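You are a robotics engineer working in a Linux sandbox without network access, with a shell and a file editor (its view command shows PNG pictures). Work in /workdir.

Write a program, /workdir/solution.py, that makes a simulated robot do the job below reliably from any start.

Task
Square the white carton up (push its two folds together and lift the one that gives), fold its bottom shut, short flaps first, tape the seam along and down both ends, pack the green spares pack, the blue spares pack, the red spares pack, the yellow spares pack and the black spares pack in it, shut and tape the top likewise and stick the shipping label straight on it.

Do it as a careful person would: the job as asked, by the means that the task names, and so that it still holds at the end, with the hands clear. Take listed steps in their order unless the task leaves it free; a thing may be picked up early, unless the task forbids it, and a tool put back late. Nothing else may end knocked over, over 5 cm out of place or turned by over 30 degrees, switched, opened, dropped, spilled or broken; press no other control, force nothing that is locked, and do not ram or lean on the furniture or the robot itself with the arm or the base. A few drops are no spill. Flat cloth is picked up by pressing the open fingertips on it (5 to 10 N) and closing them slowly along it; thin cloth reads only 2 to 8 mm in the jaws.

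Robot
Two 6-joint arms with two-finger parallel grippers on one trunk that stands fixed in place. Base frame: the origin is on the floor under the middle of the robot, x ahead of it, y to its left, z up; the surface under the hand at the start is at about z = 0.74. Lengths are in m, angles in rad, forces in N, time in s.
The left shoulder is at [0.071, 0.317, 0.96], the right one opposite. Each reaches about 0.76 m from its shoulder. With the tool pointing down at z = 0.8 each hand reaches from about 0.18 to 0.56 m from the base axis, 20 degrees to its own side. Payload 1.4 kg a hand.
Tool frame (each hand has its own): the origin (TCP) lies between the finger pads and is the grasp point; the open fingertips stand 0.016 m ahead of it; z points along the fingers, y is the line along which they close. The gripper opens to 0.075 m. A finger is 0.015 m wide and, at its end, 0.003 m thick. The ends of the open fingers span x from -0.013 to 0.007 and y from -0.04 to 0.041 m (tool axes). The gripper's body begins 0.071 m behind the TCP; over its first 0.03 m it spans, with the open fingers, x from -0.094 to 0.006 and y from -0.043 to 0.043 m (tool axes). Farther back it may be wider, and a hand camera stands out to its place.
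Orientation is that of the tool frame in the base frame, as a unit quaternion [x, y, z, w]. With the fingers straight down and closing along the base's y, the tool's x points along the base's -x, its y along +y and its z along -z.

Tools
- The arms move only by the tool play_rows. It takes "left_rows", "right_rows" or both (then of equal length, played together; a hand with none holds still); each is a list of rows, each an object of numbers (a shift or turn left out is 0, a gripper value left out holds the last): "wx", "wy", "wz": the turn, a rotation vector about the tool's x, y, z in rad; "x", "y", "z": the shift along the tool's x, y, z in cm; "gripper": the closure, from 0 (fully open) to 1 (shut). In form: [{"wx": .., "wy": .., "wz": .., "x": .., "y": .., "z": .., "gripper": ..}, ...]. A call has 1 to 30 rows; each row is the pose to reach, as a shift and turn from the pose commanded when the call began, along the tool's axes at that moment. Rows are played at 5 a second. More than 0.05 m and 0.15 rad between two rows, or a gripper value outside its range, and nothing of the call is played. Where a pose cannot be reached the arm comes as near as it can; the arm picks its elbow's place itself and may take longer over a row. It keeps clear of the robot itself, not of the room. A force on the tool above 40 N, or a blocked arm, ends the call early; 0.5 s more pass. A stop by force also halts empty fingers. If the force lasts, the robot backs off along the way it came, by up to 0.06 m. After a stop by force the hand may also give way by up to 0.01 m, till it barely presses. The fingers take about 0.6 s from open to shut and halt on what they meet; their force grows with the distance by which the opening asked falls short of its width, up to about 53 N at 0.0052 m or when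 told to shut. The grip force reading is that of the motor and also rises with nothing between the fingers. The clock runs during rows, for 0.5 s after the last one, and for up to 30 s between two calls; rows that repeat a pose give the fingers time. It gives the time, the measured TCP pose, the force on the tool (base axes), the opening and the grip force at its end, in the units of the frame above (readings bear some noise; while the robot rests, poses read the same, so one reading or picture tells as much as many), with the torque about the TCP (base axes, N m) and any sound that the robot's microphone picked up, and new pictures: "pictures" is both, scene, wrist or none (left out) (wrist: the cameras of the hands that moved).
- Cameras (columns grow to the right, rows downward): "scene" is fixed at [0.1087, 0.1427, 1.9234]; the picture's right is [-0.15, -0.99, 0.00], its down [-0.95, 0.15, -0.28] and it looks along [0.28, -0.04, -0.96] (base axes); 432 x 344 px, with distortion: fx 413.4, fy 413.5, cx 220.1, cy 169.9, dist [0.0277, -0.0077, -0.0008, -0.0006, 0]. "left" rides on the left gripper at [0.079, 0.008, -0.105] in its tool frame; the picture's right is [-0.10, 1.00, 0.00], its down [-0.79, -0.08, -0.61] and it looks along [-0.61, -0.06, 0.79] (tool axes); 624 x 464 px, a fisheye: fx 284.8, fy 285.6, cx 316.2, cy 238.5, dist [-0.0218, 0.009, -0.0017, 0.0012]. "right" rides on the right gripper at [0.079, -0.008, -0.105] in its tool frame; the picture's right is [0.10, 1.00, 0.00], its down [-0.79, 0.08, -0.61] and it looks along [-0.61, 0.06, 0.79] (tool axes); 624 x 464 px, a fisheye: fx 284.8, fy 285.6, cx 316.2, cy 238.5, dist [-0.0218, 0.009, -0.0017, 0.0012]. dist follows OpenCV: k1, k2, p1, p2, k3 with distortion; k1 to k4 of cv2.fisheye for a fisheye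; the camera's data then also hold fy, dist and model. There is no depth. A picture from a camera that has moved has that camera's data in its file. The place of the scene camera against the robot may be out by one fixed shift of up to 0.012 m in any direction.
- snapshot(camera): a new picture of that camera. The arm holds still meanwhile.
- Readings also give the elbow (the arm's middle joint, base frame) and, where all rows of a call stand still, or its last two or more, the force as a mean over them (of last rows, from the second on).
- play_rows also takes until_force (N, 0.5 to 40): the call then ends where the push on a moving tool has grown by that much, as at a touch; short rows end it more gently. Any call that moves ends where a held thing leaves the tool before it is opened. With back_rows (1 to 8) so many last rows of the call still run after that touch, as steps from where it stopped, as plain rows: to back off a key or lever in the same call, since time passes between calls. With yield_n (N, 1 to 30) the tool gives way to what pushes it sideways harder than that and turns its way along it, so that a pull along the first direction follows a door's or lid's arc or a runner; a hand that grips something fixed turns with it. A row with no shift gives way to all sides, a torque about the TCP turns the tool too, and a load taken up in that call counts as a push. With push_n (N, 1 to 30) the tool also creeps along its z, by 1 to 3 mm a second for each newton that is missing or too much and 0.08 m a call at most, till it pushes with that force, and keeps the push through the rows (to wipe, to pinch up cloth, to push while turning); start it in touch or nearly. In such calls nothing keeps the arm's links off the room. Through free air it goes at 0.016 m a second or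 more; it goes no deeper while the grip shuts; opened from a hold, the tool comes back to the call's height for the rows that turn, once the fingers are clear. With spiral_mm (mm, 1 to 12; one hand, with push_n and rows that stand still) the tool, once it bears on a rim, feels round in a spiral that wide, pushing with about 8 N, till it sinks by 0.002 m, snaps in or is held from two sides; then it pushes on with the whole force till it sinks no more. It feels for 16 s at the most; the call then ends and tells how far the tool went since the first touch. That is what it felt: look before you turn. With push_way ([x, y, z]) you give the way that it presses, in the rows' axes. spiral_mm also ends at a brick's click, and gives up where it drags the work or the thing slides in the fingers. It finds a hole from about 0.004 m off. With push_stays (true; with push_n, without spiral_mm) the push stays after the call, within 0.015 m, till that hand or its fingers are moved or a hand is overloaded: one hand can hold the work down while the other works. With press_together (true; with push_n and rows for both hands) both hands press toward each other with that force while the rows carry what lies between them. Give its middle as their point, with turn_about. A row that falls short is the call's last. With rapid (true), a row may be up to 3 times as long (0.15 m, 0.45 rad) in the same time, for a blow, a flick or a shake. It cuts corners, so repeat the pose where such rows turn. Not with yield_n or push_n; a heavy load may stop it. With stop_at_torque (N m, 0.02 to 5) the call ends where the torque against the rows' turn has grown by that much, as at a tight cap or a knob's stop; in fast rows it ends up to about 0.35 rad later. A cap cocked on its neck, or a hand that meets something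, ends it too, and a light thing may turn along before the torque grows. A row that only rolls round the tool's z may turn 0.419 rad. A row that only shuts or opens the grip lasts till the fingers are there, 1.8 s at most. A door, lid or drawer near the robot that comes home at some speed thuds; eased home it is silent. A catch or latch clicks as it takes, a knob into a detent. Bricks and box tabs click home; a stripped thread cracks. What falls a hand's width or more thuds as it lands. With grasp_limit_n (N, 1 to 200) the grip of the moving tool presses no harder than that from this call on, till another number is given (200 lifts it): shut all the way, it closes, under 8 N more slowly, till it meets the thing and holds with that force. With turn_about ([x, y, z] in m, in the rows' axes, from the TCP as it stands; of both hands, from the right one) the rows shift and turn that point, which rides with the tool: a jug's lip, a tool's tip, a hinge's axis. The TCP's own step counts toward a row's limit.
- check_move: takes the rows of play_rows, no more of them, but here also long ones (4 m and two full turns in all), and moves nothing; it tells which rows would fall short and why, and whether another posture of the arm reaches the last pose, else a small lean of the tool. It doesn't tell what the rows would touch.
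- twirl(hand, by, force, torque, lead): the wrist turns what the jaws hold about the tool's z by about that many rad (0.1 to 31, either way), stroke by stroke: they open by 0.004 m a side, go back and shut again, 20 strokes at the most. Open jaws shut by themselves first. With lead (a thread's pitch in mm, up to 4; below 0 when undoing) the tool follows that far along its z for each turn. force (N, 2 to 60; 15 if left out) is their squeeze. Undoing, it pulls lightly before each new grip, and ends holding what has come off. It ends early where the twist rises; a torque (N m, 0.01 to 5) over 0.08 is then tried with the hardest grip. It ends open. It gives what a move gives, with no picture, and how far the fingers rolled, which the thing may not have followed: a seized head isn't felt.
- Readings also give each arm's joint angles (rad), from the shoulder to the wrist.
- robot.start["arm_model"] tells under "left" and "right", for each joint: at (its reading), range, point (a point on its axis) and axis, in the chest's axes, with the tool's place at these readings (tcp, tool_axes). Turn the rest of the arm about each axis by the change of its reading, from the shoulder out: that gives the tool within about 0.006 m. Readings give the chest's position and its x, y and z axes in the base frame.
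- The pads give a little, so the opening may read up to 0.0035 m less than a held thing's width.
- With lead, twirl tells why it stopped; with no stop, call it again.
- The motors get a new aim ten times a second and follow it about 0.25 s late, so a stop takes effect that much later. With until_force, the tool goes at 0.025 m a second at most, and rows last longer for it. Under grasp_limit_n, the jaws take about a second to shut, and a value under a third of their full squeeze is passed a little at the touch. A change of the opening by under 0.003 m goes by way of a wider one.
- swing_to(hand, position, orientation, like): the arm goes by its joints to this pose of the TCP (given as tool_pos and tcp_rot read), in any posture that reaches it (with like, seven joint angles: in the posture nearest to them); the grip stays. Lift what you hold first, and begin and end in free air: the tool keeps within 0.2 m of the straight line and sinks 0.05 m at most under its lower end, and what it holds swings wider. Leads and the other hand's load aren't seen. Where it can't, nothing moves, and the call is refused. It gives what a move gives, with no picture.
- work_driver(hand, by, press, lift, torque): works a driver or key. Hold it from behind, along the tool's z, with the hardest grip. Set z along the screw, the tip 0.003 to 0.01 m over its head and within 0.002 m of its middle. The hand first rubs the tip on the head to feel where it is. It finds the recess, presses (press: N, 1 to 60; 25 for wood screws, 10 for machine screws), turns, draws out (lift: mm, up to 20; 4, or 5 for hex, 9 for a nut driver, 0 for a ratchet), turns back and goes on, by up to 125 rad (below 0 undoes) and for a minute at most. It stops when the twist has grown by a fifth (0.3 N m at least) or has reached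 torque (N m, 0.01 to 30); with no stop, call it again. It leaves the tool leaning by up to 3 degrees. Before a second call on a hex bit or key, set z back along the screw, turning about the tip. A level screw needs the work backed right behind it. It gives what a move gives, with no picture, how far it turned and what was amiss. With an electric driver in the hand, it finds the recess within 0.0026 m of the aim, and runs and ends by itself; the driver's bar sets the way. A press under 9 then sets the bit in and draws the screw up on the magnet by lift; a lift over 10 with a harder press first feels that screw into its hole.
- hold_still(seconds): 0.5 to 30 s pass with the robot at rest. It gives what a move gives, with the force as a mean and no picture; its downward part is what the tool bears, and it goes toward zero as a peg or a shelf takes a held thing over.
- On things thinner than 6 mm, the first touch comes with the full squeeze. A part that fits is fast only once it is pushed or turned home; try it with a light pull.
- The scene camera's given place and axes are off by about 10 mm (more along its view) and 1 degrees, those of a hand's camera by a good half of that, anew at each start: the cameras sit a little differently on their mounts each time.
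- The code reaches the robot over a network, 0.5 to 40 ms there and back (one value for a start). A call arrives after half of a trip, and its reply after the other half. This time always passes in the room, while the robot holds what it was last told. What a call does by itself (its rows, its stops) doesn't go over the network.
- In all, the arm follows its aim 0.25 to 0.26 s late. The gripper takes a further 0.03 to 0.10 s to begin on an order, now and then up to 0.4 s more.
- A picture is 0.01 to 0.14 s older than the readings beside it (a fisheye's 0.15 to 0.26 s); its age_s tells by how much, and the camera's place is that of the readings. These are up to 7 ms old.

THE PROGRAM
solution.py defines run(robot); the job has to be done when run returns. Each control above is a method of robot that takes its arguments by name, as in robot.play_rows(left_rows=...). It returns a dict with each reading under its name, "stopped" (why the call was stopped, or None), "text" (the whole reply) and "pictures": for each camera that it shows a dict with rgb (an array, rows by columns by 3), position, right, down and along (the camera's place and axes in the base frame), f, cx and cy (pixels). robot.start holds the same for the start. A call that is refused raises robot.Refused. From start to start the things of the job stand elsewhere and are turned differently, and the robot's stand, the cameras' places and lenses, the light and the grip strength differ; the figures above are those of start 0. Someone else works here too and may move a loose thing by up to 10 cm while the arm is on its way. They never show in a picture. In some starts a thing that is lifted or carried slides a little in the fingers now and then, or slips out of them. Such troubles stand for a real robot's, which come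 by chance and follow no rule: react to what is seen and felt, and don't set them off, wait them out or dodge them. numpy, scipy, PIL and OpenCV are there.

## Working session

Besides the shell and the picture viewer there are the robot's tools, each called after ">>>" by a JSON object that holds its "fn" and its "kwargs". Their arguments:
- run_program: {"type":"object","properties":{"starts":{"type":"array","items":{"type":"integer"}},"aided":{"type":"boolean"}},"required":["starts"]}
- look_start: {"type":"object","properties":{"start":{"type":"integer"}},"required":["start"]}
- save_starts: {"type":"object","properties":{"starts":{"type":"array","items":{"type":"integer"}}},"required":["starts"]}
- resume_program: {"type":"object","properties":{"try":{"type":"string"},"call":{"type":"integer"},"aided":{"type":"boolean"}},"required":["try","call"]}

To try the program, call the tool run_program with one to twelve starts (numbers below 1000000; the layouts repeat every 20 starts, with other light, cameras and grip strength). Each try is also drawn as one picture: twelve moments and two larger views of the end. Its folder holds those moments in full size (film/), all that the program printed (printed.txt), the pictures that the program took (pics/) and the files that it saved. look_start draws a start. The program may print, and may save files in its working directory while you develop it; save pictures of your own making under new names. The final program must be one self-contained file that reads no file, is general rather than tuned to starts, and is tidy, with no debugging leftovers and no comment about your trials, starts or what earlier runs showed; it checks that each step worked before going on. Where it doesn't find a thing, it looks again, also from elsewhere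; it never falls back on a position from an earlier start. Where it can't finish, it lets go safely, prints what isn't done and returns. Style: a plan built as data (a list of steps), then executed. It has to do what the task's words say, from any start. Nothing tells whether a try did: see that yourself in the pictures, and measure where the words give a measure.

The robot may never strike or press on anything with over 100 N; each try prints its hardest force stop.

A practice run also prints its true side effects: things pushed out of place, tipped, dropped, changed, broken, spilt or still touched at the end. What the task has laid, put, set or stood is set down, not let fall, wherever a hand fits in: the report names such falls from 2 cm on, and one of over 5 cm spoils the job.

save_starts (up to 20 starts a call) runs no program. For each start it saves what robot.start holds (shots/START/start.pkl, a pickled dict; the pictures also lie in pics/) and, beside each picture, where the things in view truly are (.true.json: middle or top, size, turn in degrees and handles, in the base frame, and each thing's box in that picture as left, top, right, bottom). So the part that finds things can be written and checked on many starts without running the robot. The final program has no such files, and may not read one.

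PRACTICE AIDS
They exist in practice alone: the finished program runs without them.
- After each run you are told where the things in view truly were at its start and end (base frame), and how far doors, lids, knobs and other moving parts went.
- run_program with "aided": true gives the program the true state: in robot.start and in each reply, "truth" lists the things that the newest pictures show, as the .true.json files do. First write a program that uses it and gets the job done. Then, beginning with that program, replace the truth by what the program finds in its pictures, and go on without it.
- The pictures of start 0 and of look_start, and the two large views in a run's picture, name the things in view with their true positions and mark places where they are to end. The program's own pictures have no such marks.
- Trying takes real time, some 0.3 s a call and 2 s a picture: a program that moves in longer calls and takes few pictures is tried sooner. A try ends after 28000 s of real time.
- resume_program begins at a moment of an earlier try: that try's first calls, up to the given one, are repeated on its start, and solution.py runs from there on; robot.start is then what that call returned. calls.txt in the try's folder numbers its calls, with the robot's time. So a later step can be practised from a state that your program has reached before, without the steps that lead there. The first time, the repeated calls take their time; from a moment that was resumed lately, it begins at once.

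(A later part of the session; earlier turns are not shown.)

>>> {"fn": "run_program", "kwargs": {"starts": [95,98,85,87,88,89,91,92,93,97], "aided": true}}

```text
start 95: the program ran to its end; ended at 1071 s after 524 calls; force stops 2, the hardest at 46 N; side effects: none; picture: runs/104_start95/film.png
truly, at the start (base frame, m): spares pack middle [0.693, 0.422, 0.76], turned 67.0 degrees; white carton inside top [0.367, 0.297, 0.828], turned -91.0 degrees; spares pack middle [0.31, 0.481, 0.756], turned -108.0 degrees; spares pack middle [0.536, 0.522, 0.753], turned 97.0 degrees; spares pack middle [0.351, 0.591, 0.755], turned -114.0 degrees; spares pack middle [0.44, 0.543, 0.752], turned 7.0 degrees; shipping label middle [0.694, -0.191, 0.815], turned -110.0 degrees; white carton back bottom flap middle [0.314, 0.128, 0.752], turned to 0.0 degrees (shut 90.0, open 0.0); white carton back wall middle [0.408, 0.126, 0.752], turned to 178.0 degrees (shut 90.0, open 0.0); white carton left bottom flap middle [0.322, 0.333, 0.749], turned to 0.0 degrees (shut 90.0, open 0.0); white carton front bottom flap middle [0.318, 0.298, 0.742], turned to 0.0 degrees (shut 90.0, open 0.0); white carton left wall middle [0.412, 0.331, 0.749], turned to 2.0 degrees (shut 90.0, open 0.0); white carton back top flap middle [0.502, 0.125, 0.752], turned to 0.0 degrees (shut 90.0, open 0.0); white carton left top flap middle [0.502, 0.33, 0.749], turned to 0.0 degrees (shut 90.0, open 0.0); white carton front top flap middle [0.505, 0.294, 0.742], turned to 0.0 degrees (shut 90.0, open 0.0); red tape gun middle [0.464, -0.156, 0.769], turned 2.0 degrees
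truly, at the end (base frame, m): white carton middle [0.587, -0.209, 0.792], turned -98.0 degrees; spares pack middle [0.547, -0.165, 0.767], turned -98.0 degrees; spares pack middle [0.531, -0.259, 0.763], turned 79.0 degrees; shipping label middle [0.694, -0.191, 0.815], turned -110.0 degrees; white carton back top flap middle [0.448, -0.194, 0.869], turned to 53.2 degrees (shut 90.0, open 0.0); red tape gun middle [0.311, -0.277, 0.769], turned -70.0 degrees; white carton left top flap middle [0.513, -0.121, 0.84], turned to 88.5 degrees (shut 90.0, open 0.0); white carton back wall middle [0.414, -0.189, 0.792], turned to 91.8 degrees (shut 90.0, open 0.0); white carton left wall middle [0.518, -0.079, 0.792], turned to 88.2 degrees (shut 90.0, open 0.0); white carton right top flap middle [0.488, -0.277, 0.84], turned to 88.8 degrees (shut 90.0, open 0.0); white carton right wall middle [0.483, -0.32, 0.792], turned to 88.2 degrees (shut 90.0, open 0.0); white carton front top flap middle [0.558, -0.205, 0.875], turned to 43.0 degrees (shut 90.0, open 0.0); white carton front bottom flap middle [0.544, -0.203, 0.742], turned to 90.0 degrees (shut 90.0, open 0.0); carton leaflet middle [0.815, 0.122, 0.873], turned -92.0 degrees; label feeder middle [0.719, -0.2, 0.777], turned -110.0 degrees
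truly, parts that move: white carton back bottom flap turns from 90 (shut) to 0 (open) degrees: 0 at the start, 0 to 90.3 on the way, 90 at the end; white carton back wall turns from 90 (shut) to 0 (open) degrees: 178 at the start, 46.4 to 178 on the way, 91.8 at the end; white carton left bottom flap turns from 90 (shut) to 0 (open) degrees: 0 at the start, -0.2 to 132.8 on the way, 89.7 at the end; white carton front bottom flap turns from 90 (shut) to 0 (open) degrees: 0 at the start, -0.6 to 90.3 on the way, 90 at the end; white carton left wall turns from 90 (shut) to 0 (open) degrees: 2 at the start, 2 to 104.2 on the way, 88.2 at the end; white carton back top flap turns from 90 (shut) to 0 (open) degrees: 0 at the start, 0 to 90.3 on the way, 53.2 at the end; white carton left top flap turns from 90 (shut) to 0 (open) degrees: 0 at the start, -0.5 to 126.2 on the way, 88.5 at the end; white carton front top flap turns from 90 (shut) to 0 (open) degrees: 0 at the start, -3.9 to 90.3 on the way, 43 at the end
55 76 88 88 137 148 162 175 204 246 257 268 318 335 353 382 398 412 425 454 TROUBLE 486 20 the move was stopped: stopped in row 30 (right hand): the force on the tool passed its limit at 46 N (the readings are from after the stop); the commanded pose is now the measured one
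Trouble: the move was stopped: stopped in row 3 (right hand): the force on the tool passed its limit at 43 N (the readings are from after the stop); the commanded pose is now the measured one.
TROUBLE 503 20 the right hand has no room to look
TROUBLE 509 20 the right hand has no room to look
TROUBLE 514 20 the right hand has no room to look
TROUBLE 519 20 the right hand has no room to look

 ['tape_seam:297', 'is_taped:289', 'look:39', 'choose:78'] Trouble('the right hand has no room to look')
t 1070.5 real 1493

start 98: the program ran to its end; ended at 1116 s after 560 calls; force stops 0; side effects: none; picture: runs/104_start98/film.png
truly, at the start (base frame, m): white carton middle [0.35, 0.09, 0.742], turned -90.0 degrees; spares pack middle [0.594, 0.286, 0.76], turned 3.0 degrees; white carton inside top [0.305, 0.09, 0.828], turned -90.0 degrees; spares pack middle [0.391, 0.357, 0.756], turned 162.0 degrees; spares pack middle [0.32, 0.471, 0.753], turned -152.0 degrees; spares pack middle [0.238, 0.257, 0.755], turned -50.0 degrees; spares pack middle [0.516, 0.392, 0.752], turned -65.0 degrees; shipping label middle [0.455, -0.455, 0.815], turned -90.0 degrees; white carton back bottom flap middle [0.256, -0.08, 0.752], turned to 0.0 degrees (shut 90.0, open 0.0); white carton front bottom flap middle [0.256, 0.09, 0.742], turned to 0.0 degrees (shut 90.0, open 0.0); white carton back wall middle [0.35, -0.08, 0.752], turned to 178.0 degrees (shut 90.0, open 0.0); white carton left bottom flap middle [0.26, 0.125, 0.749], turned to 0.0 degrees (shut 90.0, open 0.0); white carton left wall middle [0.35, 0.125, 0.749], turned to 2.0 degrees (shut 90.0, open 0.0); white carton back top flap middle [0.444, -0.08, 0.752], turned to 0.0 degrees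 (shut 90.0, open 0.0); white carton front top flap middle [0.444, 0.09, 0.742], turned to 0.0 degrees (shut 90.0, open 0.0); white carton left top flap middle [0.44, 0.125, 0.749], turned to 0.0 degrees (shut 90.0, open 0.0)
truly, at the end (base frame, m): white carton middle [0.512, 0.003, 0.792], turned -92.0 degrees; shipping label middle [0.381, 0.006, 0.845], turned -4.0 degrees; red tape gun middle [0.367, -0.308, 0.769], turned 2.0 degrees; white carton left wall middle [0.429, 0.124, 0.792], turned to 87.8 degrees (shut 90.0, open 0.0); white carton right wall middle [0.422, -0.119, 0.792], turned to 87.8 degrees (shut 90.0, open 0.0); label feeder middle [0.481, -0.455, 0.777], turned -90.0 degrees; white carton left top flap middle [0.429, 0.081, 0.839], turned to 89.9 degrees (shut 90.0, open 0.0); white carton right top flap middle [0.422, -0.076, 0.839], turned to 89.9 degrees (shut 90.0, open 0.0); white carton back top flap middle [0.382, 0.001, 0.843], turned to 90.1 degrees (shut 90.0, open 0.0); white carton back wall middle [0.339, 0.002, 0.792], turned to 92.2 degrees (shut 90.0, open 0.0); white carton front top flap middle [0.469, 0.004, 0.843], turned to 90.1 degrees (shut 90.0, open 0.0)
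truly, parts that move: white carton back bottom flap turns from 90 (shut) to 0 (open) degrees: 0 at the start, -1.1 to 90.3 on the way, 90 at the end; white carton front bottom flap turns from 90 (shut) to 0 (open) degrees: 0 at the start, -1.3 to 90.3 on the way, 90 at the end; white carton back wall turns from 90 (shut) to 0 (open) degrees: 178 at the start, 45 to 178 on the way, 92.2 at the end; white carton left bottom flap turns from 90 (shut) to 0 (open) degrees: 0 at the start, -0.1 to 130.7 on the way, 89.7 at the end; white carton left wall turns from 90 (shut) to 0 (open) degrees: 2 at the start, 2 to 135 on the way, 87.8 at the end; white carton back top flap turns from 90 (shut) to 0 (open) degrees: 0 at the start, 0 to 90.3 on the way, 90.1 at the end; white carton front top flap turns from 90 (shut) to 0 (open) degrees: 0 at the start, -3.3 to 90.3 on the way, 90.1 at the end; white carton left top flap turns from 90 (shut) to 0 (open) degrees: 0 at the start, 0 to 125.9 on the way, 89.9 at the end
55 73 84 95 143 154 167 180 208 249 260 271 307 325 341 TROUBLE 364 15 the move was stopped: stopped in row 13 (left hand): the held thing left the tool; the commanded pose is now the measured one
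386 403 416 429 457 497 508 518 536 545 559 560 t 1116.3 real 1514

start 85: the program ran to its end; ended at 1112 s after 544 calls; force stops 0; side effects: none; picture: runs/104_start85/film.png
truly, at the start (base frame, m): white carton middle [0.36, 0.13, 0.742], turned -102.0 degrees; spares pack middle [0.611, 0.331, 0.76], turned 113.0 degrees; white carton inside top [0.317, 0.139, 0.828], turned -102.0 degrees; spares pack middle [0.429, 0.353, 0.756], turned 57.0 degrees; spares pack middle [0.487, 0.529, 0.753], turned 34.0 degrees; spares pack middle [0.517, 0.347, 0.755], turned 99.0 degrees; spares pack middle [0.298, 0.328, 0.752], turned 51.0 degrees; shipping label middle [0.392, -0.433, 0.815], turned -80.0 degrees; white carton back bottom flap middle [0.234, -0.017, 0.752], turned to 0.0 degrees (shut 90.0, open 0.0); white carton back wall middle [0.326, -0.036, 0.752], turned to 178.0 degrees (shut 90.0, open 0.0); white carton right bottom flap middle [0.231, -0.052, 0.745], turned to -0.0 degrees (shut 90.0, open 0.0); white carton back top flap middle [0.418, -0.055, 0.752], turned to 0.0 degrees (shut 90.0, open 0.0); white carton front bottom flap middle [0.268, 0.149, 0.742], turned to 0.0 degrees (shut 90.0, open 0.0); white carton left bottom flap middle [0.279, 0.183, 0.749], turned to 0.0 degrees (shut 90.0, open 0.0); white carton left wall middle [0.367, 0.165, 0.749], turned to 2.0 degrees (shut 90.0, open 0.0); white carton front top flap middle [0.452, 0.111, 0.742], turned to 0.0 degrees (shut 90.0, open 0.0)
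truly, at the end (base frame, m): white carton middle [0.485, 0.004, 0.792], turned -92.0 degrees; shipping label middle [0.356, 0.001, 0.845], turned -4.0 degrees; label feeder middle [0.418, -0.429, 0.777], turned -80.0 degrees; red tape gun middle [0.421, -0.257, 0.769], turned 3.0 degrees; white carton left wall middle [0.402, 0.126, 0.792], turned to 87.9 degrees (shut 90.0, open 0.0); white carton right wall middle [0.394, -0.118, 0.792], turned to 87.9 degrees (shut 90.0, open 0.0); white carton left top flap middle [0.402, 0.083, 0.839], turned to 89.9 degrees (shut 90.0, open 0.0); white carton right top flap middle [0.394, -0.075, 0.839], turned to 89.9 degrees (shut 90.0, open 0.0); white carton back top flap middle [0.354, 0.003, 0.843], turned to 90.2 degrees (shut 90.0, open 0.0); white carton back wall middle [0.311, 0.004, 0.792], turned to 92.1 degrees (shut 90.0, open 0.0); white carton front top flap middle [0.442, 0.006, 0.843], turned to 90.1 degrees (shut 90.0, open 0.0)
truly, parts that move: white carton back bottom flap turns from 90 (shut) to 0 (open) degrees: 0 at the start, 0 to 90.3 on the way, 90 at the end; white carton back wall turns from 90 (shut) to 0 (open) degrees: 178 at the start, 45 to 178 on the way, 92.1 at the end; white carton right bottom flap turns from 90 (shut) to 0 (open) degrees: -0 at the start, -0.3 to 133.8 on the way, 89.7 at the end; white carton back top flap turns from 90 (shut) to 0 (open) degrees: 0 at the start, 0 to 90.3 on the way, 90.2 at the end; white carton front bottom flap turns from 90 (shut) to 0 (open) degrees: 0 at the start, 0 to 90.3 on the way, 90 at the end; white carton left bottom flap turns from 90 (shut) to 0 (open) degrees: 0 at the start, 0 to 133.4 on the way, 89.7 at the end; white carton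 left wall turns from 90 (shut) to 0 (open) degrees: 2 at the start, 2 to 104.3 on the way, 87.9 at the end; white carton front top flap turns from 90 (shut) to 0 (open) degrees: 0 at the start, -7.5 to 90.3 on the way, 90.1 at the end
53 72 83 104 160 171 185 198 226 266 277 288 318 334 350 367 383 397 410 439 480 491 502 520 529 543 544 t 1112.1 real 1534

start 87: the program ran to its end; ended at 1155 s after 576 calls; force stops 0; side effects: none; picture: runs/104_start87/film.png
truly, at the start (base frame, m): white carton middle [0.449, 0.142, 0.742], turned -88.0 degrees; spares pack middle [0.524, 0.335, 0.76], turned -82.0 degrees; white carton inside top [0.404, 0.14, 0.828], turned -88.0 degrees; spares pack middle [0.687, 0.169, 0.756], turned -109.0 degrees; spares pack middle [0.721, 0.377, 0.753], turned -85.0 degrees; spares pack middle [0.418, 0.417, 0.755], turned 96.0 degrees; spares pack middle [0.531, 0.447, 0.752], turned -174.0 degrees; shipping label middle [0.538, -0.437, 0.815], turned -89.0 degrees; white carton back bottom flap middle [0.36, -0.031, 0.752], turned to 0.0 degrees (shut 90.0, open 0.0); white carton left bottom flap middle [0.358, 0.174, 0.749], turned to 0.0 degrees (shut 90.0, open 0.0); white carton front bottom flap middle [0.355, 0.139, 0.742], turned to 0.0 degrees (shut 90.0, open 0.0); white carton back wall middle [0.454, -0.028, 0.752], turned to 178.0 degrees (shut 90.0, open 0.0); white carton left wall middle [0.448, 0.177, 0.749], turned to 2.0 degrees (shut 90.0, open 0.0); white carton left top flap middle [0.538, 0.18, 0.749], turned to 0.0 degrees (shut 90.0, open 0.0); white carton back top flap middle [0.548, -0.025, 0.752], turned to 0.0 degrees (shut 90.0, open 0.0); white carton front top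 flap middle [0.543, 0.145, 0.742], turned to 0.0 degrees (shut 90.0, open 0.0)
truly, at the end (base frame, m): white carton middle [0.516, 0.043, 0.792], turned -91.0 degrees; shipping label middle [0.391, 0.045, 0.845], turned -1.0 degrees; white carton left top flap middle [0.432, 0.121, 0.839], turned to 89.9 degrees (shut 90.0, open 0.0); white carton left wall middle [0.431, 0.164, 0.792], turned to 87.9 degrees (shut 90.0, open 0.0); white carton back top flap middle [0.385, 0.04, 0.843], turned to 90.1 degrees (shut 90.0, open 0.0); white carton right wall middle [0.426, -0.08, 0.792], turned to 87.9 degrees (shut 90.0, open 0.0); red tape gun middle [0.512, -0.26, 0.769], turned 1.0 degrees; white carton back wall middle [0.342, 0.041, 0.792], turned to 92.1 degrees (shut 90.0, open 0.0); white carton right top flap middle [0.425, -0.036, 0.839], turned to 89.9 degrees (shut 90.0, open 0.0); label feeder middle [0.564, -0.437, 0.777], turned -89.0 degrees; white carton front top flap middle [0.472, 0.044, 0.843], turned to 90.1 degrees (shut 90.0, open 0.0)
truly, parts that move: white carton back bottom flap turns from 90 (shut) to 0 (open) degrees: 0 at the start, -0.8 to 90.3 on the way, 90 at the end; white carton left bottom flap turns from 90 (shut) to 0 (open) degrees: 0 at the start, 0 to 130.7 on the way, 89.7 at the end; white carton front bottom flap turns from 90 (shut) to 0 (open) degrees: 0 at the start, -0.8 to 90.3 on the way, 90 at the end; white carton back wall turns from 90 (shut) to 0 (open) degrees: 178 at the start, 45.2 to 178 on the way, 92.1 at the end; white carton left wall turns from 90 (shut) to 0 (open) degrees: 2 at the start, 2 to 104.8 on the way, 87.9 at the end; white carton left top flap turns from 90 (shut) to 0 (open) degrees: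 0 at the start, -0.4 to 122.5 on the way, 89.9 at the end; white carton back top flap turns from 90 (shut) to 0 (open) degrees: 0 at the start, 0 to 90.3 on the way, 90.1 at the end; white carton front top flap turns from 90 (shut) to 0 (open) degrees: 0 at the start, 0 to 90.3 on the way, 90.1 at the end
55 74 85 131 177 188 201 214 TROUBLE 214 8 the left hand has no room to pinch the far flap
249 291 302 313 332 350 384 400 416 429 442 471 512 523 534 552 561 575 576 t 1155.1 real 1553

start 88: the program ran to its end; ended at 1056 s after 574 calls; force stops 0; side effects: none; picture: runs/104_start88/film.png
truly, at the start (base frame, m): spares pack middle [0.627, 0.457, 0.76], turned -72.0 degrees; white carton inside top [0.455, 0.19, 0.828], turned -90.0 degrees; spares pack middle [0.443, 0.406, 0.756], turned -91.0 degrees; spares pack middle [0.563, 0.341, 0.753], turned -177.0 degrees; spares pack middle [0.49, 0.57, 0.755], turned 68.0 degrees; spares pack middle [0.674, 0.292, 0.752], turned -99.0 degrees; shipping label middle [0.605, -0.355, 0.815], turned -90.0 degrees; white carton back bottom flap middle [0.406, 0.02, 0.752], turned to 0.0 degrees (shut 90.0, open 0.0); white carton right bottom flap middle [0.41, -0.015, 0.745], turned to -0.0 degrees (shut 90.0, open 0.0); white carton back wall middle [0.5, 0.02, 0.752], turned to 178.0 degrees (shut 90.0, open 0.0); white carton front bottom flap middle [0.406, 0.19, 0.742], turned to 0.0 degrees (shut 90.0, open 0.0); white carton left bottom flap middle [0.41, 0.225, 0.749], turned to 0.0 degrees (shut 90.0, open 0.0); red tape gun middle [0.513, -0.206, 0.769], turned 2.0 degrees; white carton back top flap middle [0.594, 0.02, 0.752], turned to 0.0 degrees (shut 90.0, open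 0.0); white carton left wall middle [0.5, 0.225, 0.749], turned to 2.0 degrees (shut 90.0, open 0.0); white carton front top flap middle [0.594, 0.19, 0.742], turned to 0.0 degrees (shut 90.0, open 0.0)
truly, at the end (base frame, m): white carton middle [0.381, -0.085, 0.876], turned -87.0 degrees; spares pack middle [0.627, 0.457, 0.76], turned -72.0 degrees; white carton inside top [0.467, -0.081, 0.921], turned -87.0 degrees; spares pack middle [0.431, 0.448, 0.756], turned -180.0 degrees; spares pack middle [0.378, 0.549, 0.753], turned 180.0 degrees; spares pack middle [0.49, 0.57, 0.755], turned 68.0 degrees; spares pack middle [0.674, 0.292, 0.752], turned -99.0 degrees; shipping label middle [0.61, -0.355, 0.825], turned -90.0 degrees; white carton right bottom flap middle [0.472, -0.159, 0.925], turned to 87.5 degrees (shut 90.0, open 0.0); white carton right wall middle [0.474, -0.202, 0.876], turned to 89.9 degrees (shut 90.0, open 0.0); white carton left wall middle [0.461, 0.041, 0.876], turned to 89.9 degrees (shut 90.0, open 0.0); white carton front bottom flap middle [0.415, -0.084, 0.953], turned to 52.8 degrees (shut 90.0, open 0.0); white carton left bottom flap middle [0.463, -0.002, 0.925], turned to 87.5 degrees (shut 90.0, open 0.0); white carton left top flap middle [0.461, 0.041, 0.787], turned to 0.0 degrees (shut 90.0, open 0.0); white carton back bottom flap middle [0.52, -0.078, 0.953], turned to 52.7 degrees (shut 90.0, open 0.0); white carton right top flap middle [0.474, -0.201, 0.787], turned to 1.4 degrees (shut 90.0, open 0.0)
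truly, parts that move: white carton back bottom flap turns from 90 (shut) to 0 (open) degrees: 0 at the start, 0 to 90.3 on the way, 52.7 at the end; white carton right bottom flap turns from 90 (shut) to 0 (open) degrees: -0 at the start, -0.6 to 131.6 on the way, 87.5 at the end; white carton back wall turns from 90 (shut) to 0 (open) degrees: 178 at the start, 46.1 to 178 on the way, 90.1 at the end; white carton front bottom flap turns from 90 (shut) to 0 (open) degrees: 0 at the start, 0 to 90.3 on the way, 52.8 at the end; white carton left bottom flap turns from 90 (shut) to 0 (open) degrees: 0 at the start, 0 to 138.4 on the way, 87.5 at the end; white carton back top flap turns from 90 (shut) to 0 (open) degrees: 0 at the start, 0 to 1.1 on the way, 1.1 at the end; white carton left wall turns from 90 (shut) to 0 (open) degrees: 2 at the start, 2 to 103.8 on the way, 89.9 at the end; white carton front top flap turns from 90 (shut) to 0 (open) degrees: 0 at the start, -1.8 to 1.5 on the way, -0.2 at the end
55 74 85 114 161 172 186 199 227 TROUBLE 243 9 the move was stopped: stopped in row 2 (right hand): the held thing left the tool; the commanded pose is now the measured one
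Trouble: the gun is not to be seen.
Trouble: the gun is not to be seen.
Trouble: the gun is not to be seen.
Trouble: the gun is not to be seen.
TROUBLE 323 9 there is no place to lay the tape gun aside
Trouble: the gun is not to be seen.
Trouble: the gun is not to be seen.
Trouble: the gun is not to be seen.
Trouble: the gun is not to be seen.
TROUBLE 386 9 there is no place to lay the tape gun aside
Trouble: the gun is not to be seen.
Trouble: the gun is not to be seen.
Trouble: the gun is not to be seen.
Trouble: the gun is not to be seen.
TROUBLE 448 9 there is no place to lay the tape gun aside
Trouble: the gun is not to be seen.
Trouble: the gun is not to be seen.
Trouble: the gun is not to be seen.
Trouble: the gun is not to be seen.
TROUBLE 511 9 there is no place to lay the tape gun aside
Trouble: the gun is not to be seen.
Trouble: the gun is not to be seen.
Trouble: the gun is not to be seen.
Trouble: the gun is not to be seen.

 ['tape_seam:303', 'ready_gun:68'] Trouble('there is no place to lay the tape gun aside')
t 1056.1 real 1258

start 89: the program ran to its end; ended at 1188 s after 570 calls; force stops 0; side effects: none; picture: runs/104_start89/film.png
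truly, at the start (base frame, m): white carton middle [0.338, 0.228, 0.742], turned -93.0 degrees; spares pack middle [0.358, 0.436, 0.76], turned 116.0 degrees; white carton inside top [0.294, 0.23, 0.828], turned -93.0 degrees; spares pack middle [0.623, 0.438, 0.756], turned 4.0 degrees; spares pack middle [0.527, 0.545, 0.753], turned 138.0 degrees; spares pack middle [0.331, 0.624, 0.755], turned 76.0 degrees; spares pack middle [0.528, 0.251, 0.752], turned 32.0 degrees; shipping label middle [0.465, -0.347, 0.815], turned -70.0 degrees; white carton back bottom flap middle [0.236, 0.063, 0.752], turned to 0.0 degrees (shut 90.0, open 0.0); white carton back wall middle [0.33, 0.059, 0.752], turned to 178.0 degrees (shut 90.0, open 0.0); white carton back top flap middle [0.424, 0.054, 0.752], turned to 0.0 degrees (shut 90.0, open 0.0); red tape gun middle [0.413, -0.156, 0.769], turned 2.0 degrees; white carton front bottom flap middle [0.245, 0.233, 0.742], turned to 0.0 degrees (shut 90.0, open 0.0); white carton left bottom flap middle [0.25, 0.268, 0.749], turned to 0.0 degrees (shut 90.0, open 0.0); white carton left wall middle [0.34, 0.263, 0.749], turned to 2.0 degrees (shut 90.0, open 0.0); white carton front top flap middle [0.432, 0.224, 0.742], turned to 0.0 degrees (shut 90.0, open 0.0)
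truly, at the end (base frame, m): white carton middle [0.51, 0.084, 0.792], turned -91.0 degrees; shipping label middle [0.381, 0.085, 0.845], turned -1.0 degrees; white carton left top flap middle [0.427, 0.161, 0.839], turned to 89.9 degrees (shut 90.0, open 0.0); white carton left wall middle [0.426, 0.205, 0.792], turned to 88.1 degrees (shut 90.0, open 0.0); white carton back top flap middle [0.38, 0.081, 0.843], turned to 90.2 degrees (shut 90.0, open 0.0); label feeder middle [0.489, -0.338, 0.777], turned -70.0 degrees; white carton back wall middle [0.337, 0.082, 0.792], turned to 91.9 degrees (shut 90.0, open 0.0); red tape gun middle [0.414, -0.157, 0.769], turned 4.0 degrees; white carton front top flap middle [0.467, 0.085, 0.843], turned to 90.1 degrees (shut 90.0, open 0.0); white carton right wall middle [0.421, -0.039, 0.792], turned to 88.1 degrees (shut 90.0, open 0.0); white carton right top flap middle [0.421, 0.004, 0.839], turned to 89.9 degrees (shut 90.0, open 0.0)
truly, parts that move: white carton back bottom flap turns from 90 (shut) to 0 (open) degrees: 0 at the start, 0 to 90.3 on the way, 90 at the end; white carton back wall turns from 90 (shut) to 0 (open) degrees: 178 at the start, 45.1 to 178 on the way, 91.9 at the end; white carton back top flap turns from 90 (shut) to 0 (open) degrees: 0 at the start, 0 to 90.3 on the way, 90.2 at the end; white carton front bottom flap turns from 90 (shut) to 0 (open) degrees: 0 at the start, 0 to 90.3 on the way, 90 at the end; white carton left bottom flap turns from 90 (shut) to 0 (open) degrees: 0 at the start, -0.1 to 132.6 on the way, 89.7 at the end; white carton left wall turns from 90 (shut) to 0 (open) degrees: 2 at the start, 2 to 104.7 on the way, 88.1 at the end; white carton front top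 flap turns from 90 (shut) to 0 (open) degrees: 0 at the start, -4.9 to 90.3 on the way, 90.1 at the end; white carton left top flap turns from 90 (shut) to 0 (open) degrees: 0 at the start, -0.1 to 125.2 on the way, 89.9 at the end
55 76 87 109 152 163 176 189 218 259 270 281 300 316 TROUBLE 322 14 the red is not in the left hand
TROUBLE 333 14 the red was not where it had been
363 392 410 425 438 467 506 517 528 546 555 569 570 t 1187.5 real 1610

start 91: the program ran to its end; ended at 1139 s after 577 calls; force stops 0; side effects: none; picture: runs/104_start91/film.png
truly, at the start (base frame, m): white carton middle [0.387, 0.027, 0.742], turned -76.0 degrees; spares pack middle [0.529, 0.239, 0.76], turned -45.0 degrees; white carton inside top [0.343, 0.016, 0.828], turned -76.0 degrees; spares pack middle [0.365, 0.226, 0.756], turned -71.0 degrees; spares pack middle [0.519, 0.378, 0.753], turned 66.0 degrees; spares pack middle [0.413, 0.315, 0.755], turned 174.0 degrees; spares pack middle [0.635, 0.281, 0.752], turned 71.0 degrees; shipping label middle [0.52, -0.524, 0.815], turned -98.0 degrees; red tape gun middle [0.463, -0.356, 0.769], turned 2.0 degrees; white carton right bottom flap middle [0.35, -0.194, 0.745], turned to -0.0 degrees (shut 90.0, open 0.0); white carton back bottom flap middle [0.338, -0.161, 0.752], turned to 0.0 degrees (shut 90.0, open 0.0); label feeder middle [0.545, -0.528, 0.777], turned -98.0 degrees; white carton back wall middle [0.429, -0.138, 0.752], turned to 178.0 degrees (shut 90.0, open 0.0); white carton back top flap middle [0.52, -0.114, 0.752], turned to 0.0 degrees (shut 90.0, open 0.0)
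truly, at the end (base frame, m): white carton middle [0.515, 0.003, 0.792], turned -92.0 degrees; shipping label middle [0.388, 0.006, 0.845], turned -4.0 degrees; red tape gun middle [0.464, -0.358, 0.769], turned 4.0 degrees; white carton right wall middle [0.424, -0.119, 0.792], turned to 87.8 degrees (shut 90.0, open 0.0); white carton left wall middle [0.432, 0.124, 0.792], turned to 87.8 degrees (shut 90.0, open 0.0); white carton right top flap middle [0.424, -0.076, 0.839], turned to 89.9 degrees (shut 90.0, open 0.0); white carton left top flap middle [0.432, 0.081, 0.839], turned to 89.9 degrees (shut 90.0, open 0.0); white carton back top flap middle [0.384, 0.001, 0.843], turned to 90.1 degrees (shut 90.0, open 0.0); white carton back wall middle [0.341, 0.002, 0.792], turned to 92.2 degrees (shut 90.0, open 0.0); label feeder middle [0.545, -0.528, 0.777], turned -98.0 degrees; white carton front top flap middle [0.472, 0.004, 0.843], turned to 90.1 degrees (shut 90.0, open 0.0)
truly, parts that move: white carton right bottom flap turns from 90 (shut) to 0 (open) degrees: -0 at the start, -0.7 to 136.2 on the way, 89.7 at the end; white carton back bottom flap turns from 90 (shut) to 0 (open) degrees: 0 at the start, -1.5 to 90.3 on the way, 90 at the end; white carton back wall turns from 90 (shut) to 0 (open) degrees: 178 at the start, 45 to 178 on the way, 92.2 at the end; white carton back top flap turns from 90 (shut) to 0 (open) degrees: 0 at the start, -1 to 90.3 on the way, 90.1 at the end; white carton left wall turns from 90 (shut) to 0 (open) degrees: 2 at the start, 2 to 103.6 on the way, 87.8 at the end; white carton left bottom flap turns from 90 (shut) to 0 (open) degrees: 0 at the start, -0.4 to 133.2 on the way, 89.7 at the end; white carton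 left top flap turns from 90 (shut) to 0 (open) degrees: 0 at the start, -0.4 to 115 on the way, 89.9 at the end; white carton front bottom flap turns from 90 (shut) to 0 (open) degrees: 0 at the start, -1.5 to 90.3 on the way, 90 at the end
55 74 85 TROUBLE 94 3 the blue was not where it had been
137 185 196 210 223 252 293 304 315 335 352 368 385 419 432 445 473 513 524 535 553 562 576 577 t 1138.6 real 1554

start 92: the program ran to its end; ended at 1256 s after 651 calls; force stops 2, the hardest at 40 N; side effects: none; picture: runs/104_start92/film.png
truly, at the start (base frame, m): spares pack middle [0.336, 0.244, 0.76], turned -137.0 degrees; white carton inside top [0.4, 0.045, 0.828], turned -104.0 degrees; spares pack middle [0.618, 0.227, 0.756], turned -146.0 degrees; spares pack middle [0.673, 0.117, 0.753], turned -49.0 degrees; spares pack middle [0.508, 0.221, 0.755], turned -60.0 degrees; spares pack middle [0.475, 0.343, 0.752], turned -31.0 degrees; shipping label middle [0.563, -0.516, 0.815], turned -123.0 degrees; white carton back bottom flap middle [0.311, -0.108, 0.752], turned to 0.0 degrees (shut 90.0, open 0.0); white carton left bottom flap middle [0.364, 0.09, 0.749], turned to 0.0 degrees (shut 90.0, open 0.0); white carton front bottom flap middle [0.352, 0.057, 0.742], turned to 0.0 degrees (shut 90.0, open 0.0); white carton left wall middle [0.452, 0.069, 0.749], turned to 2.0 degrees (shut 90.0, open 0.0); white carton back wall middle [0.402, -0.13, 0.752], turned to 178.0 degrees (shut 90.0, open 0.0); white carton left top flap middle [0.539, 0.047, 0.749], turned to 0.0 degrees (shut 90.0, open 0.0); white carton back top flap middle [0.493, -0.153, 0.752], turned to 0.0 degrees (shut 90.0, open 0.0); white carton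 front top flap middle [0.534, 0.012, 0.742], turned to 0.0 degrees (shut 90.0, open 0.0); red tape gun middle [0.464, -0.356, 0.769], turned 2.0 degrees
truly, at the end (base frame, m): white carton middle [0.514, 0.004, 0.792], turned -92.0 degrees; shipping label middle [0.39, 0.008, 0.845], turned -3.0 degrees; red tape gun middle [0.468, -0.357, 0.769], turned 1.0 degrees; white carton left wall middle [0.43, 0.126, 0.792], turned to 87.9 degrees (shut 90.0, open 0.0); white carton right wall middle [0.423, -0.118, 0.792], turned to 87.9 degrees (shut 90.0, open 0.0); white carton left top flap middle [0.431, 0.082, 0.839], turned to 89.9 degrees (shut 90.0, open 0.0); white carton right top flap middle [0.423, -0.075, 0.839], turned to 89.9 degrees (shut 90.0, open 0.0); white carton back top flap middle [0.383, 0.002, 0.843], turned to 90.1 degrees (shut 90.0, open 0.0); white carton back wall middle [0.34, 0.003, 0.792], turned to 92.1 degrees (shut 90.0, open 0.0); white carton front top flap middle [0.47, 0.005, 0.843], turned to 90.1 degrees (shut 90.0, open 0.0); label feeder middle [0.585, -0.53, 0.777], turned -123.0 degrees
truly, parts that move: white carton back bottom flap turns from 90 (shut) to 0 (open) degrees: 0 at the start, 0 to 90.3 on the way, 90 at the end; white carton left bottom flap turns from 90 (shut) to 0 (open) degrees: 0 at the start, -0.3 to 133.3 on the way, 89.7 at the end; white carton front bottom flap turns from 90 (shut) to 0 (open) degrees: 0 at the start, 0 to 90.3 on the way, 90 at the end; white carton left wall turns from 90 (shut) to 0 (open) degrees: 2 at the start, 2 to 105 on the way, 87.9 at the end; white carton back wall turns from 90 (shut) to 0 (open) degrees: 178 at the start, 45 to 178 on the way, 92.1 at the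 end; white carton left top flap turns from 90 (shut) to 0 (open) degrees: 0 at the start, -0.6 to 124.3 on the way, 89.9 at the end; white carton back top flap turns from 90 (shut) to 0 (open) degrees: 0 at the start, 0 to 90.3 on the way, 90.1 at the end; white carton front top flap turns from 90 (shut) to 0 (open) degrees: 0 at the start, -2.8 to 90.3 on the way, 90.1 at the end
55 74 85 165 211 222 235 248 276 317 328 339 359 375 393 411 TROUBLE 424 16 the move was stopped: stopped in row 9 (left hand): the force on the tool passed its limit at 40 N (the readings are from after the stop); the commanded pose is now the measured one
Trouble: the move was stopped: stopped in row 1 (left hand): the force on the tool passed its limit at 40 N (the readings are from after the stop); the commanded pose is now the measured one.
453 467 480 509 TROUBLE 512 20 the carton has crept out of the tape gun's reach
588 599 609 627 636 650 651 t 1255.7 real 1665

start 93: the program ran to its end; ended at 1183 s after 589 calls; force stops 0; side effects: none; picture: runs/104_start93/film.png
truly, at the start (base frame, m): white carton middle [0.348, 0.044, 0.742], turned -70.0 degrees; spares pack middle [0.398, 0.254, 0.76], turned 84.0 degrees; white carton inside top [0.306, 0.029, 0.828], turned -70.0 degrees; spares pack middle [0.274, 0.279, 0.756], turned -115.0 degrees; spares pack middle [0.511, 0.389, 0.753], turned 78.0 degrees; spares pack middle [0.374, 0.421, 0.755], turned 114.0 degrees; spares pack middle [0.534, 0.289, 0.752], turned 71.0 degrees; shipping label middle [0.424, -0.53, 0.815], turned -91.0 degrees; white carton front bottom flap middle [0.259, 0.012, 0.742], turned to 0.0 degrees (shut 90.0, open 0.0); white carton left bottom flap middle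 [0.251, 0.047, 0.749], turned to 0.0 degrees (shut 90.0, open 0.0); white carton back bottom flap middle [0.317, -0.148, 0.752], turned to 0.0 degrees (shut 90.0, open 0.0); white carton left wall middle [0.336, 0.077, 0.749], turned to 2.0 degrees (shut 90.0, open 0.0); white carton back wall middle [0.405, -0.116, 0.752], turned to 178.0 degrees (shut 90.0, open 0.0); white carton front top flap middle [0.436, 0.076, 0.742], turned to 0.0 degrees (shut 90.0, open 0.0); white carton left top flap middle [0.42, 0.108, 0.749], turned to 0.0 degrees (shut 90.0, open 0.0); white carton back top flap middle [0.494, -0.084, 0.752], turned to 0.0 degrees (shut 90.0, open 0.0)
truly, at the end (base frame, m): white carton middle [0.515, 0.003, 0.792], turned -91.0 degrees; shipping label middle [0.392, -0.001, 0.845], turned 1.0 degrees; red tape gun middle [0.374, -0.358, 0.769], turned 2.0 degrees; white carton right wall middle [0.426, -0.12, 0.792], turned to 88.2 degrees (shut 90.0, open 0.0); white carton left wall middle [0.43, 0.124, 0.792], turned to 88.2 degrees (shut 90.0, open 0.0); white carton right top flap middle [0.425, -0.076, 0.839], turned to 89.9 degrees (shut 90.0, open 0.0); white carton left top flap middle [0.43, 0.081, 0.839], turned to 89.9 degrees (shut 90.0, open 0.0); label feeder middle [0.45, -0.531, 0.777], turned -91.0 degrees; white carton back top flap middle [0.384, 0.0, 0.843], turned to 90.2 degrees (shut 90.0, open 0.0); white carton back wall middle [0.341, 0.001, 0.792], turned to 91.8 degrees (shut 90.0, open 0.0); white carton front top flap middle [0.471, 0.004, 0.843], turned to 90.1 degrees (shut 90.0, open 0.0)
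truly, parts that move: white carton front bottom flap turns from 90 (shut) to 0 (open) degrees: 0 at the start, 0 to 90.3 on the way, 90 at the end; white carton left bottom flap turns from 90 (shut) to 0 (open) degrees: 0 at the start, -0.1 to 133 on the way, 89.7 at the end; white carton back bottom flap turns from 90 (shut) to 0 (open) degrees: 0 at the start, 0 to 90.3 on the way, 90 at the end; white carton left wall turns from 90 (shut) to 0 (open) degrees: 2 at the start, 2 to 104.1 on the way, 88.2 at the end; white carton back wall turns from 90 (shut) to 0 (open) degrees: 178 at the start, 46.3 to 178 on the way, 91.8 at the end; white carton front top flap turns from 90 (shut) to 0 (open) degrees: 0 at the start, -2.5 to 90.3 on the way, 90.1 at the end; white carton left top flap turns from 90 (shut) to 0 (open) degrees: 0 at the start, -0.5 to 125.3 on the way, 89.9 at the end; white carton back top flap turns from 90 (shut) to 0 (open) degrees: 0 at the start, -1.5 to 90.3 on the way, 90.2 at the end
54 73 84 TROUBLE 102 3 the green was not where it had been
123 171 182 195 208 237 278 289 300 319 336 354 TROUBLE 370 15 the yellow pack does not go down to its berth
Trouble: the move was stopped: stopped in row 2 (left hand): the held thing left the tool; the commanded pose is now the measured one.
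405 432 445 458 486 526 537 547 565 574 588 589 t 1183.4 real 1583

start 97: the program ran to its end; ended at 1109 s after 566 calls; force stops 0; side effects: none; picture: runs/104_start97/film.png
truly, at the start (base frame, m): white carton middle [0.391, 0.057, 0.742], turned -82.0 degrees; spares pack middle [0.561, 0.27, 0.76], turned 7.0 degrees; white carton inside top [0.347, 0.05, 0.828], turned -82.0 degrees; spares pack middle [0.33, 0.349, 0.756], turned 180.0 degrees; spares pack middle [0.537, 0.373, 0.753], turned 146.0 degrees; spares pack middle [0.471, 0.262, 0.755], turned 79.0 degrees; spares pack middle [0.353, 0.268, 0.752], turned 124.0 degrees; shipping label middle [0.667, -0.457, 0.815], turned -125.0 degrees; white carton front bottom flap middle [0.298, 0.043, 0.742], turned to 0.0 degrees (shut 90.0, open 0.0); white carton left bottom flap middle [0.297, 0.078, 0.749], turned to 0.0 degrees (shut 90.0, open 0.0); white carton back bottom flap middle [0.323, -0.125, 0.752], turned to 0.0 degrees (shut 90.0, open 0.0); white carton left wall middle [0.386, 0.092, 0.749], turned to 2.0 degrees (shut 90.0, open 0.0); white carton back wall middle [0.416, -0.111, 0.752], turned to 178.0 degrees (shut 90.0, open 0.0); white carton front top flap middle [0.484, 0.071, 0.742], turned to 0.0 degrees (shut 90.0, open 0.0); white carton left top flap middle [0.475, 0.105, 0.749], turned to 0.0 degrees (shut 90.0, open 0.0); white carton back top flap middle [0.509, -0.097, 0.752], turned to 0.0 degrees (shut 90.0, open 0.0)
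truly, at the end (base frame, m): white carton middle [0.515, 0.005, 0.792], turned -91.0 degrees; shipping label middle [0.391, 0.007, 0.845], turned -3.0 degrees; red tape gun middle [0.469, -0.31, 0.769], turned 4.0 degrees; white carton left wall middle [0.431, 0.125, 0.792], turned to 87.8 degrees (shut 90.0, open 0.0); white carton right wall middle [0.426, -0.118, 0.792], turned to 87.8 degrees (shut 90.0, open 0.0); white carton left top flap middle [0.432, 0.082, 0.839], turned to 89.9 degrees (shut 90.0, open 0.0); white carton right top flap middle [0.425, -0.075, 0.839], turned to 89.9 degrees (shut 90.0, open 0.0); white carton back top flap middle [0.385, 0.001, 0.843], turned to 90.2 degrees (shut 90.0, open 0.0); white carton back wall middle [0.342, 0.002, 0.792], turned to 92.2 degrees (shut 90.0, open 0.0); white carton front top flap middle [0.472, 0.006, 0.843], turned to 90.1 degrees (shut 90.0, open 0.0)
truly, parts that move: white carton front bottom flap turns from 90 (shut) to 0 (open) degrees: 0 at the start, -0.8 to 90.3 on the way, 90 at the end; white carton left bottom flap turns from 90 (shut) to 0 (open) degrees: 0 at the start, -0.5 to 131.8 on the way, 89.7 at the end; white carton back bottom flap turns from 90 (shut) to 0 (open) degrees: 0 at the start, -0.4 to 90.3 on the way, 90 at the end; white carton left wall turns from 90 (shut) to 0 (open) degrees: 2 at the start, 2 to 104.4 on the way, 87.8 at the end; white carton back wall turns from 90 (shut) to 0 (open) degrees: 178 at the start, 45 to 178 on the way, 92.2 at the end; white carton front top flap turns from 90 (shut) to 0 (open) degrees: 0 at the start, -3.8 to 90.3 on the way, 90.1 at the end; white carton left top flap turns from 90 (shut) to 0 (open) degrees: 0 at the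 start, -0.4 to 115 on the way, 89.9 at the end; white carton back top flap turns from 90 (shut) to 0 (open) degrees: 0 at the start, 0 to 90.3 on the way, 90.2 at the end
55 76 87 127 173 184 198 211 239 279 290 301 TROUBLE 309 12 the green is not in the left hand
332 348 366 383 409 422 435 463 503 514 524 542 551 565 566 t 1109.5 real 1452
```

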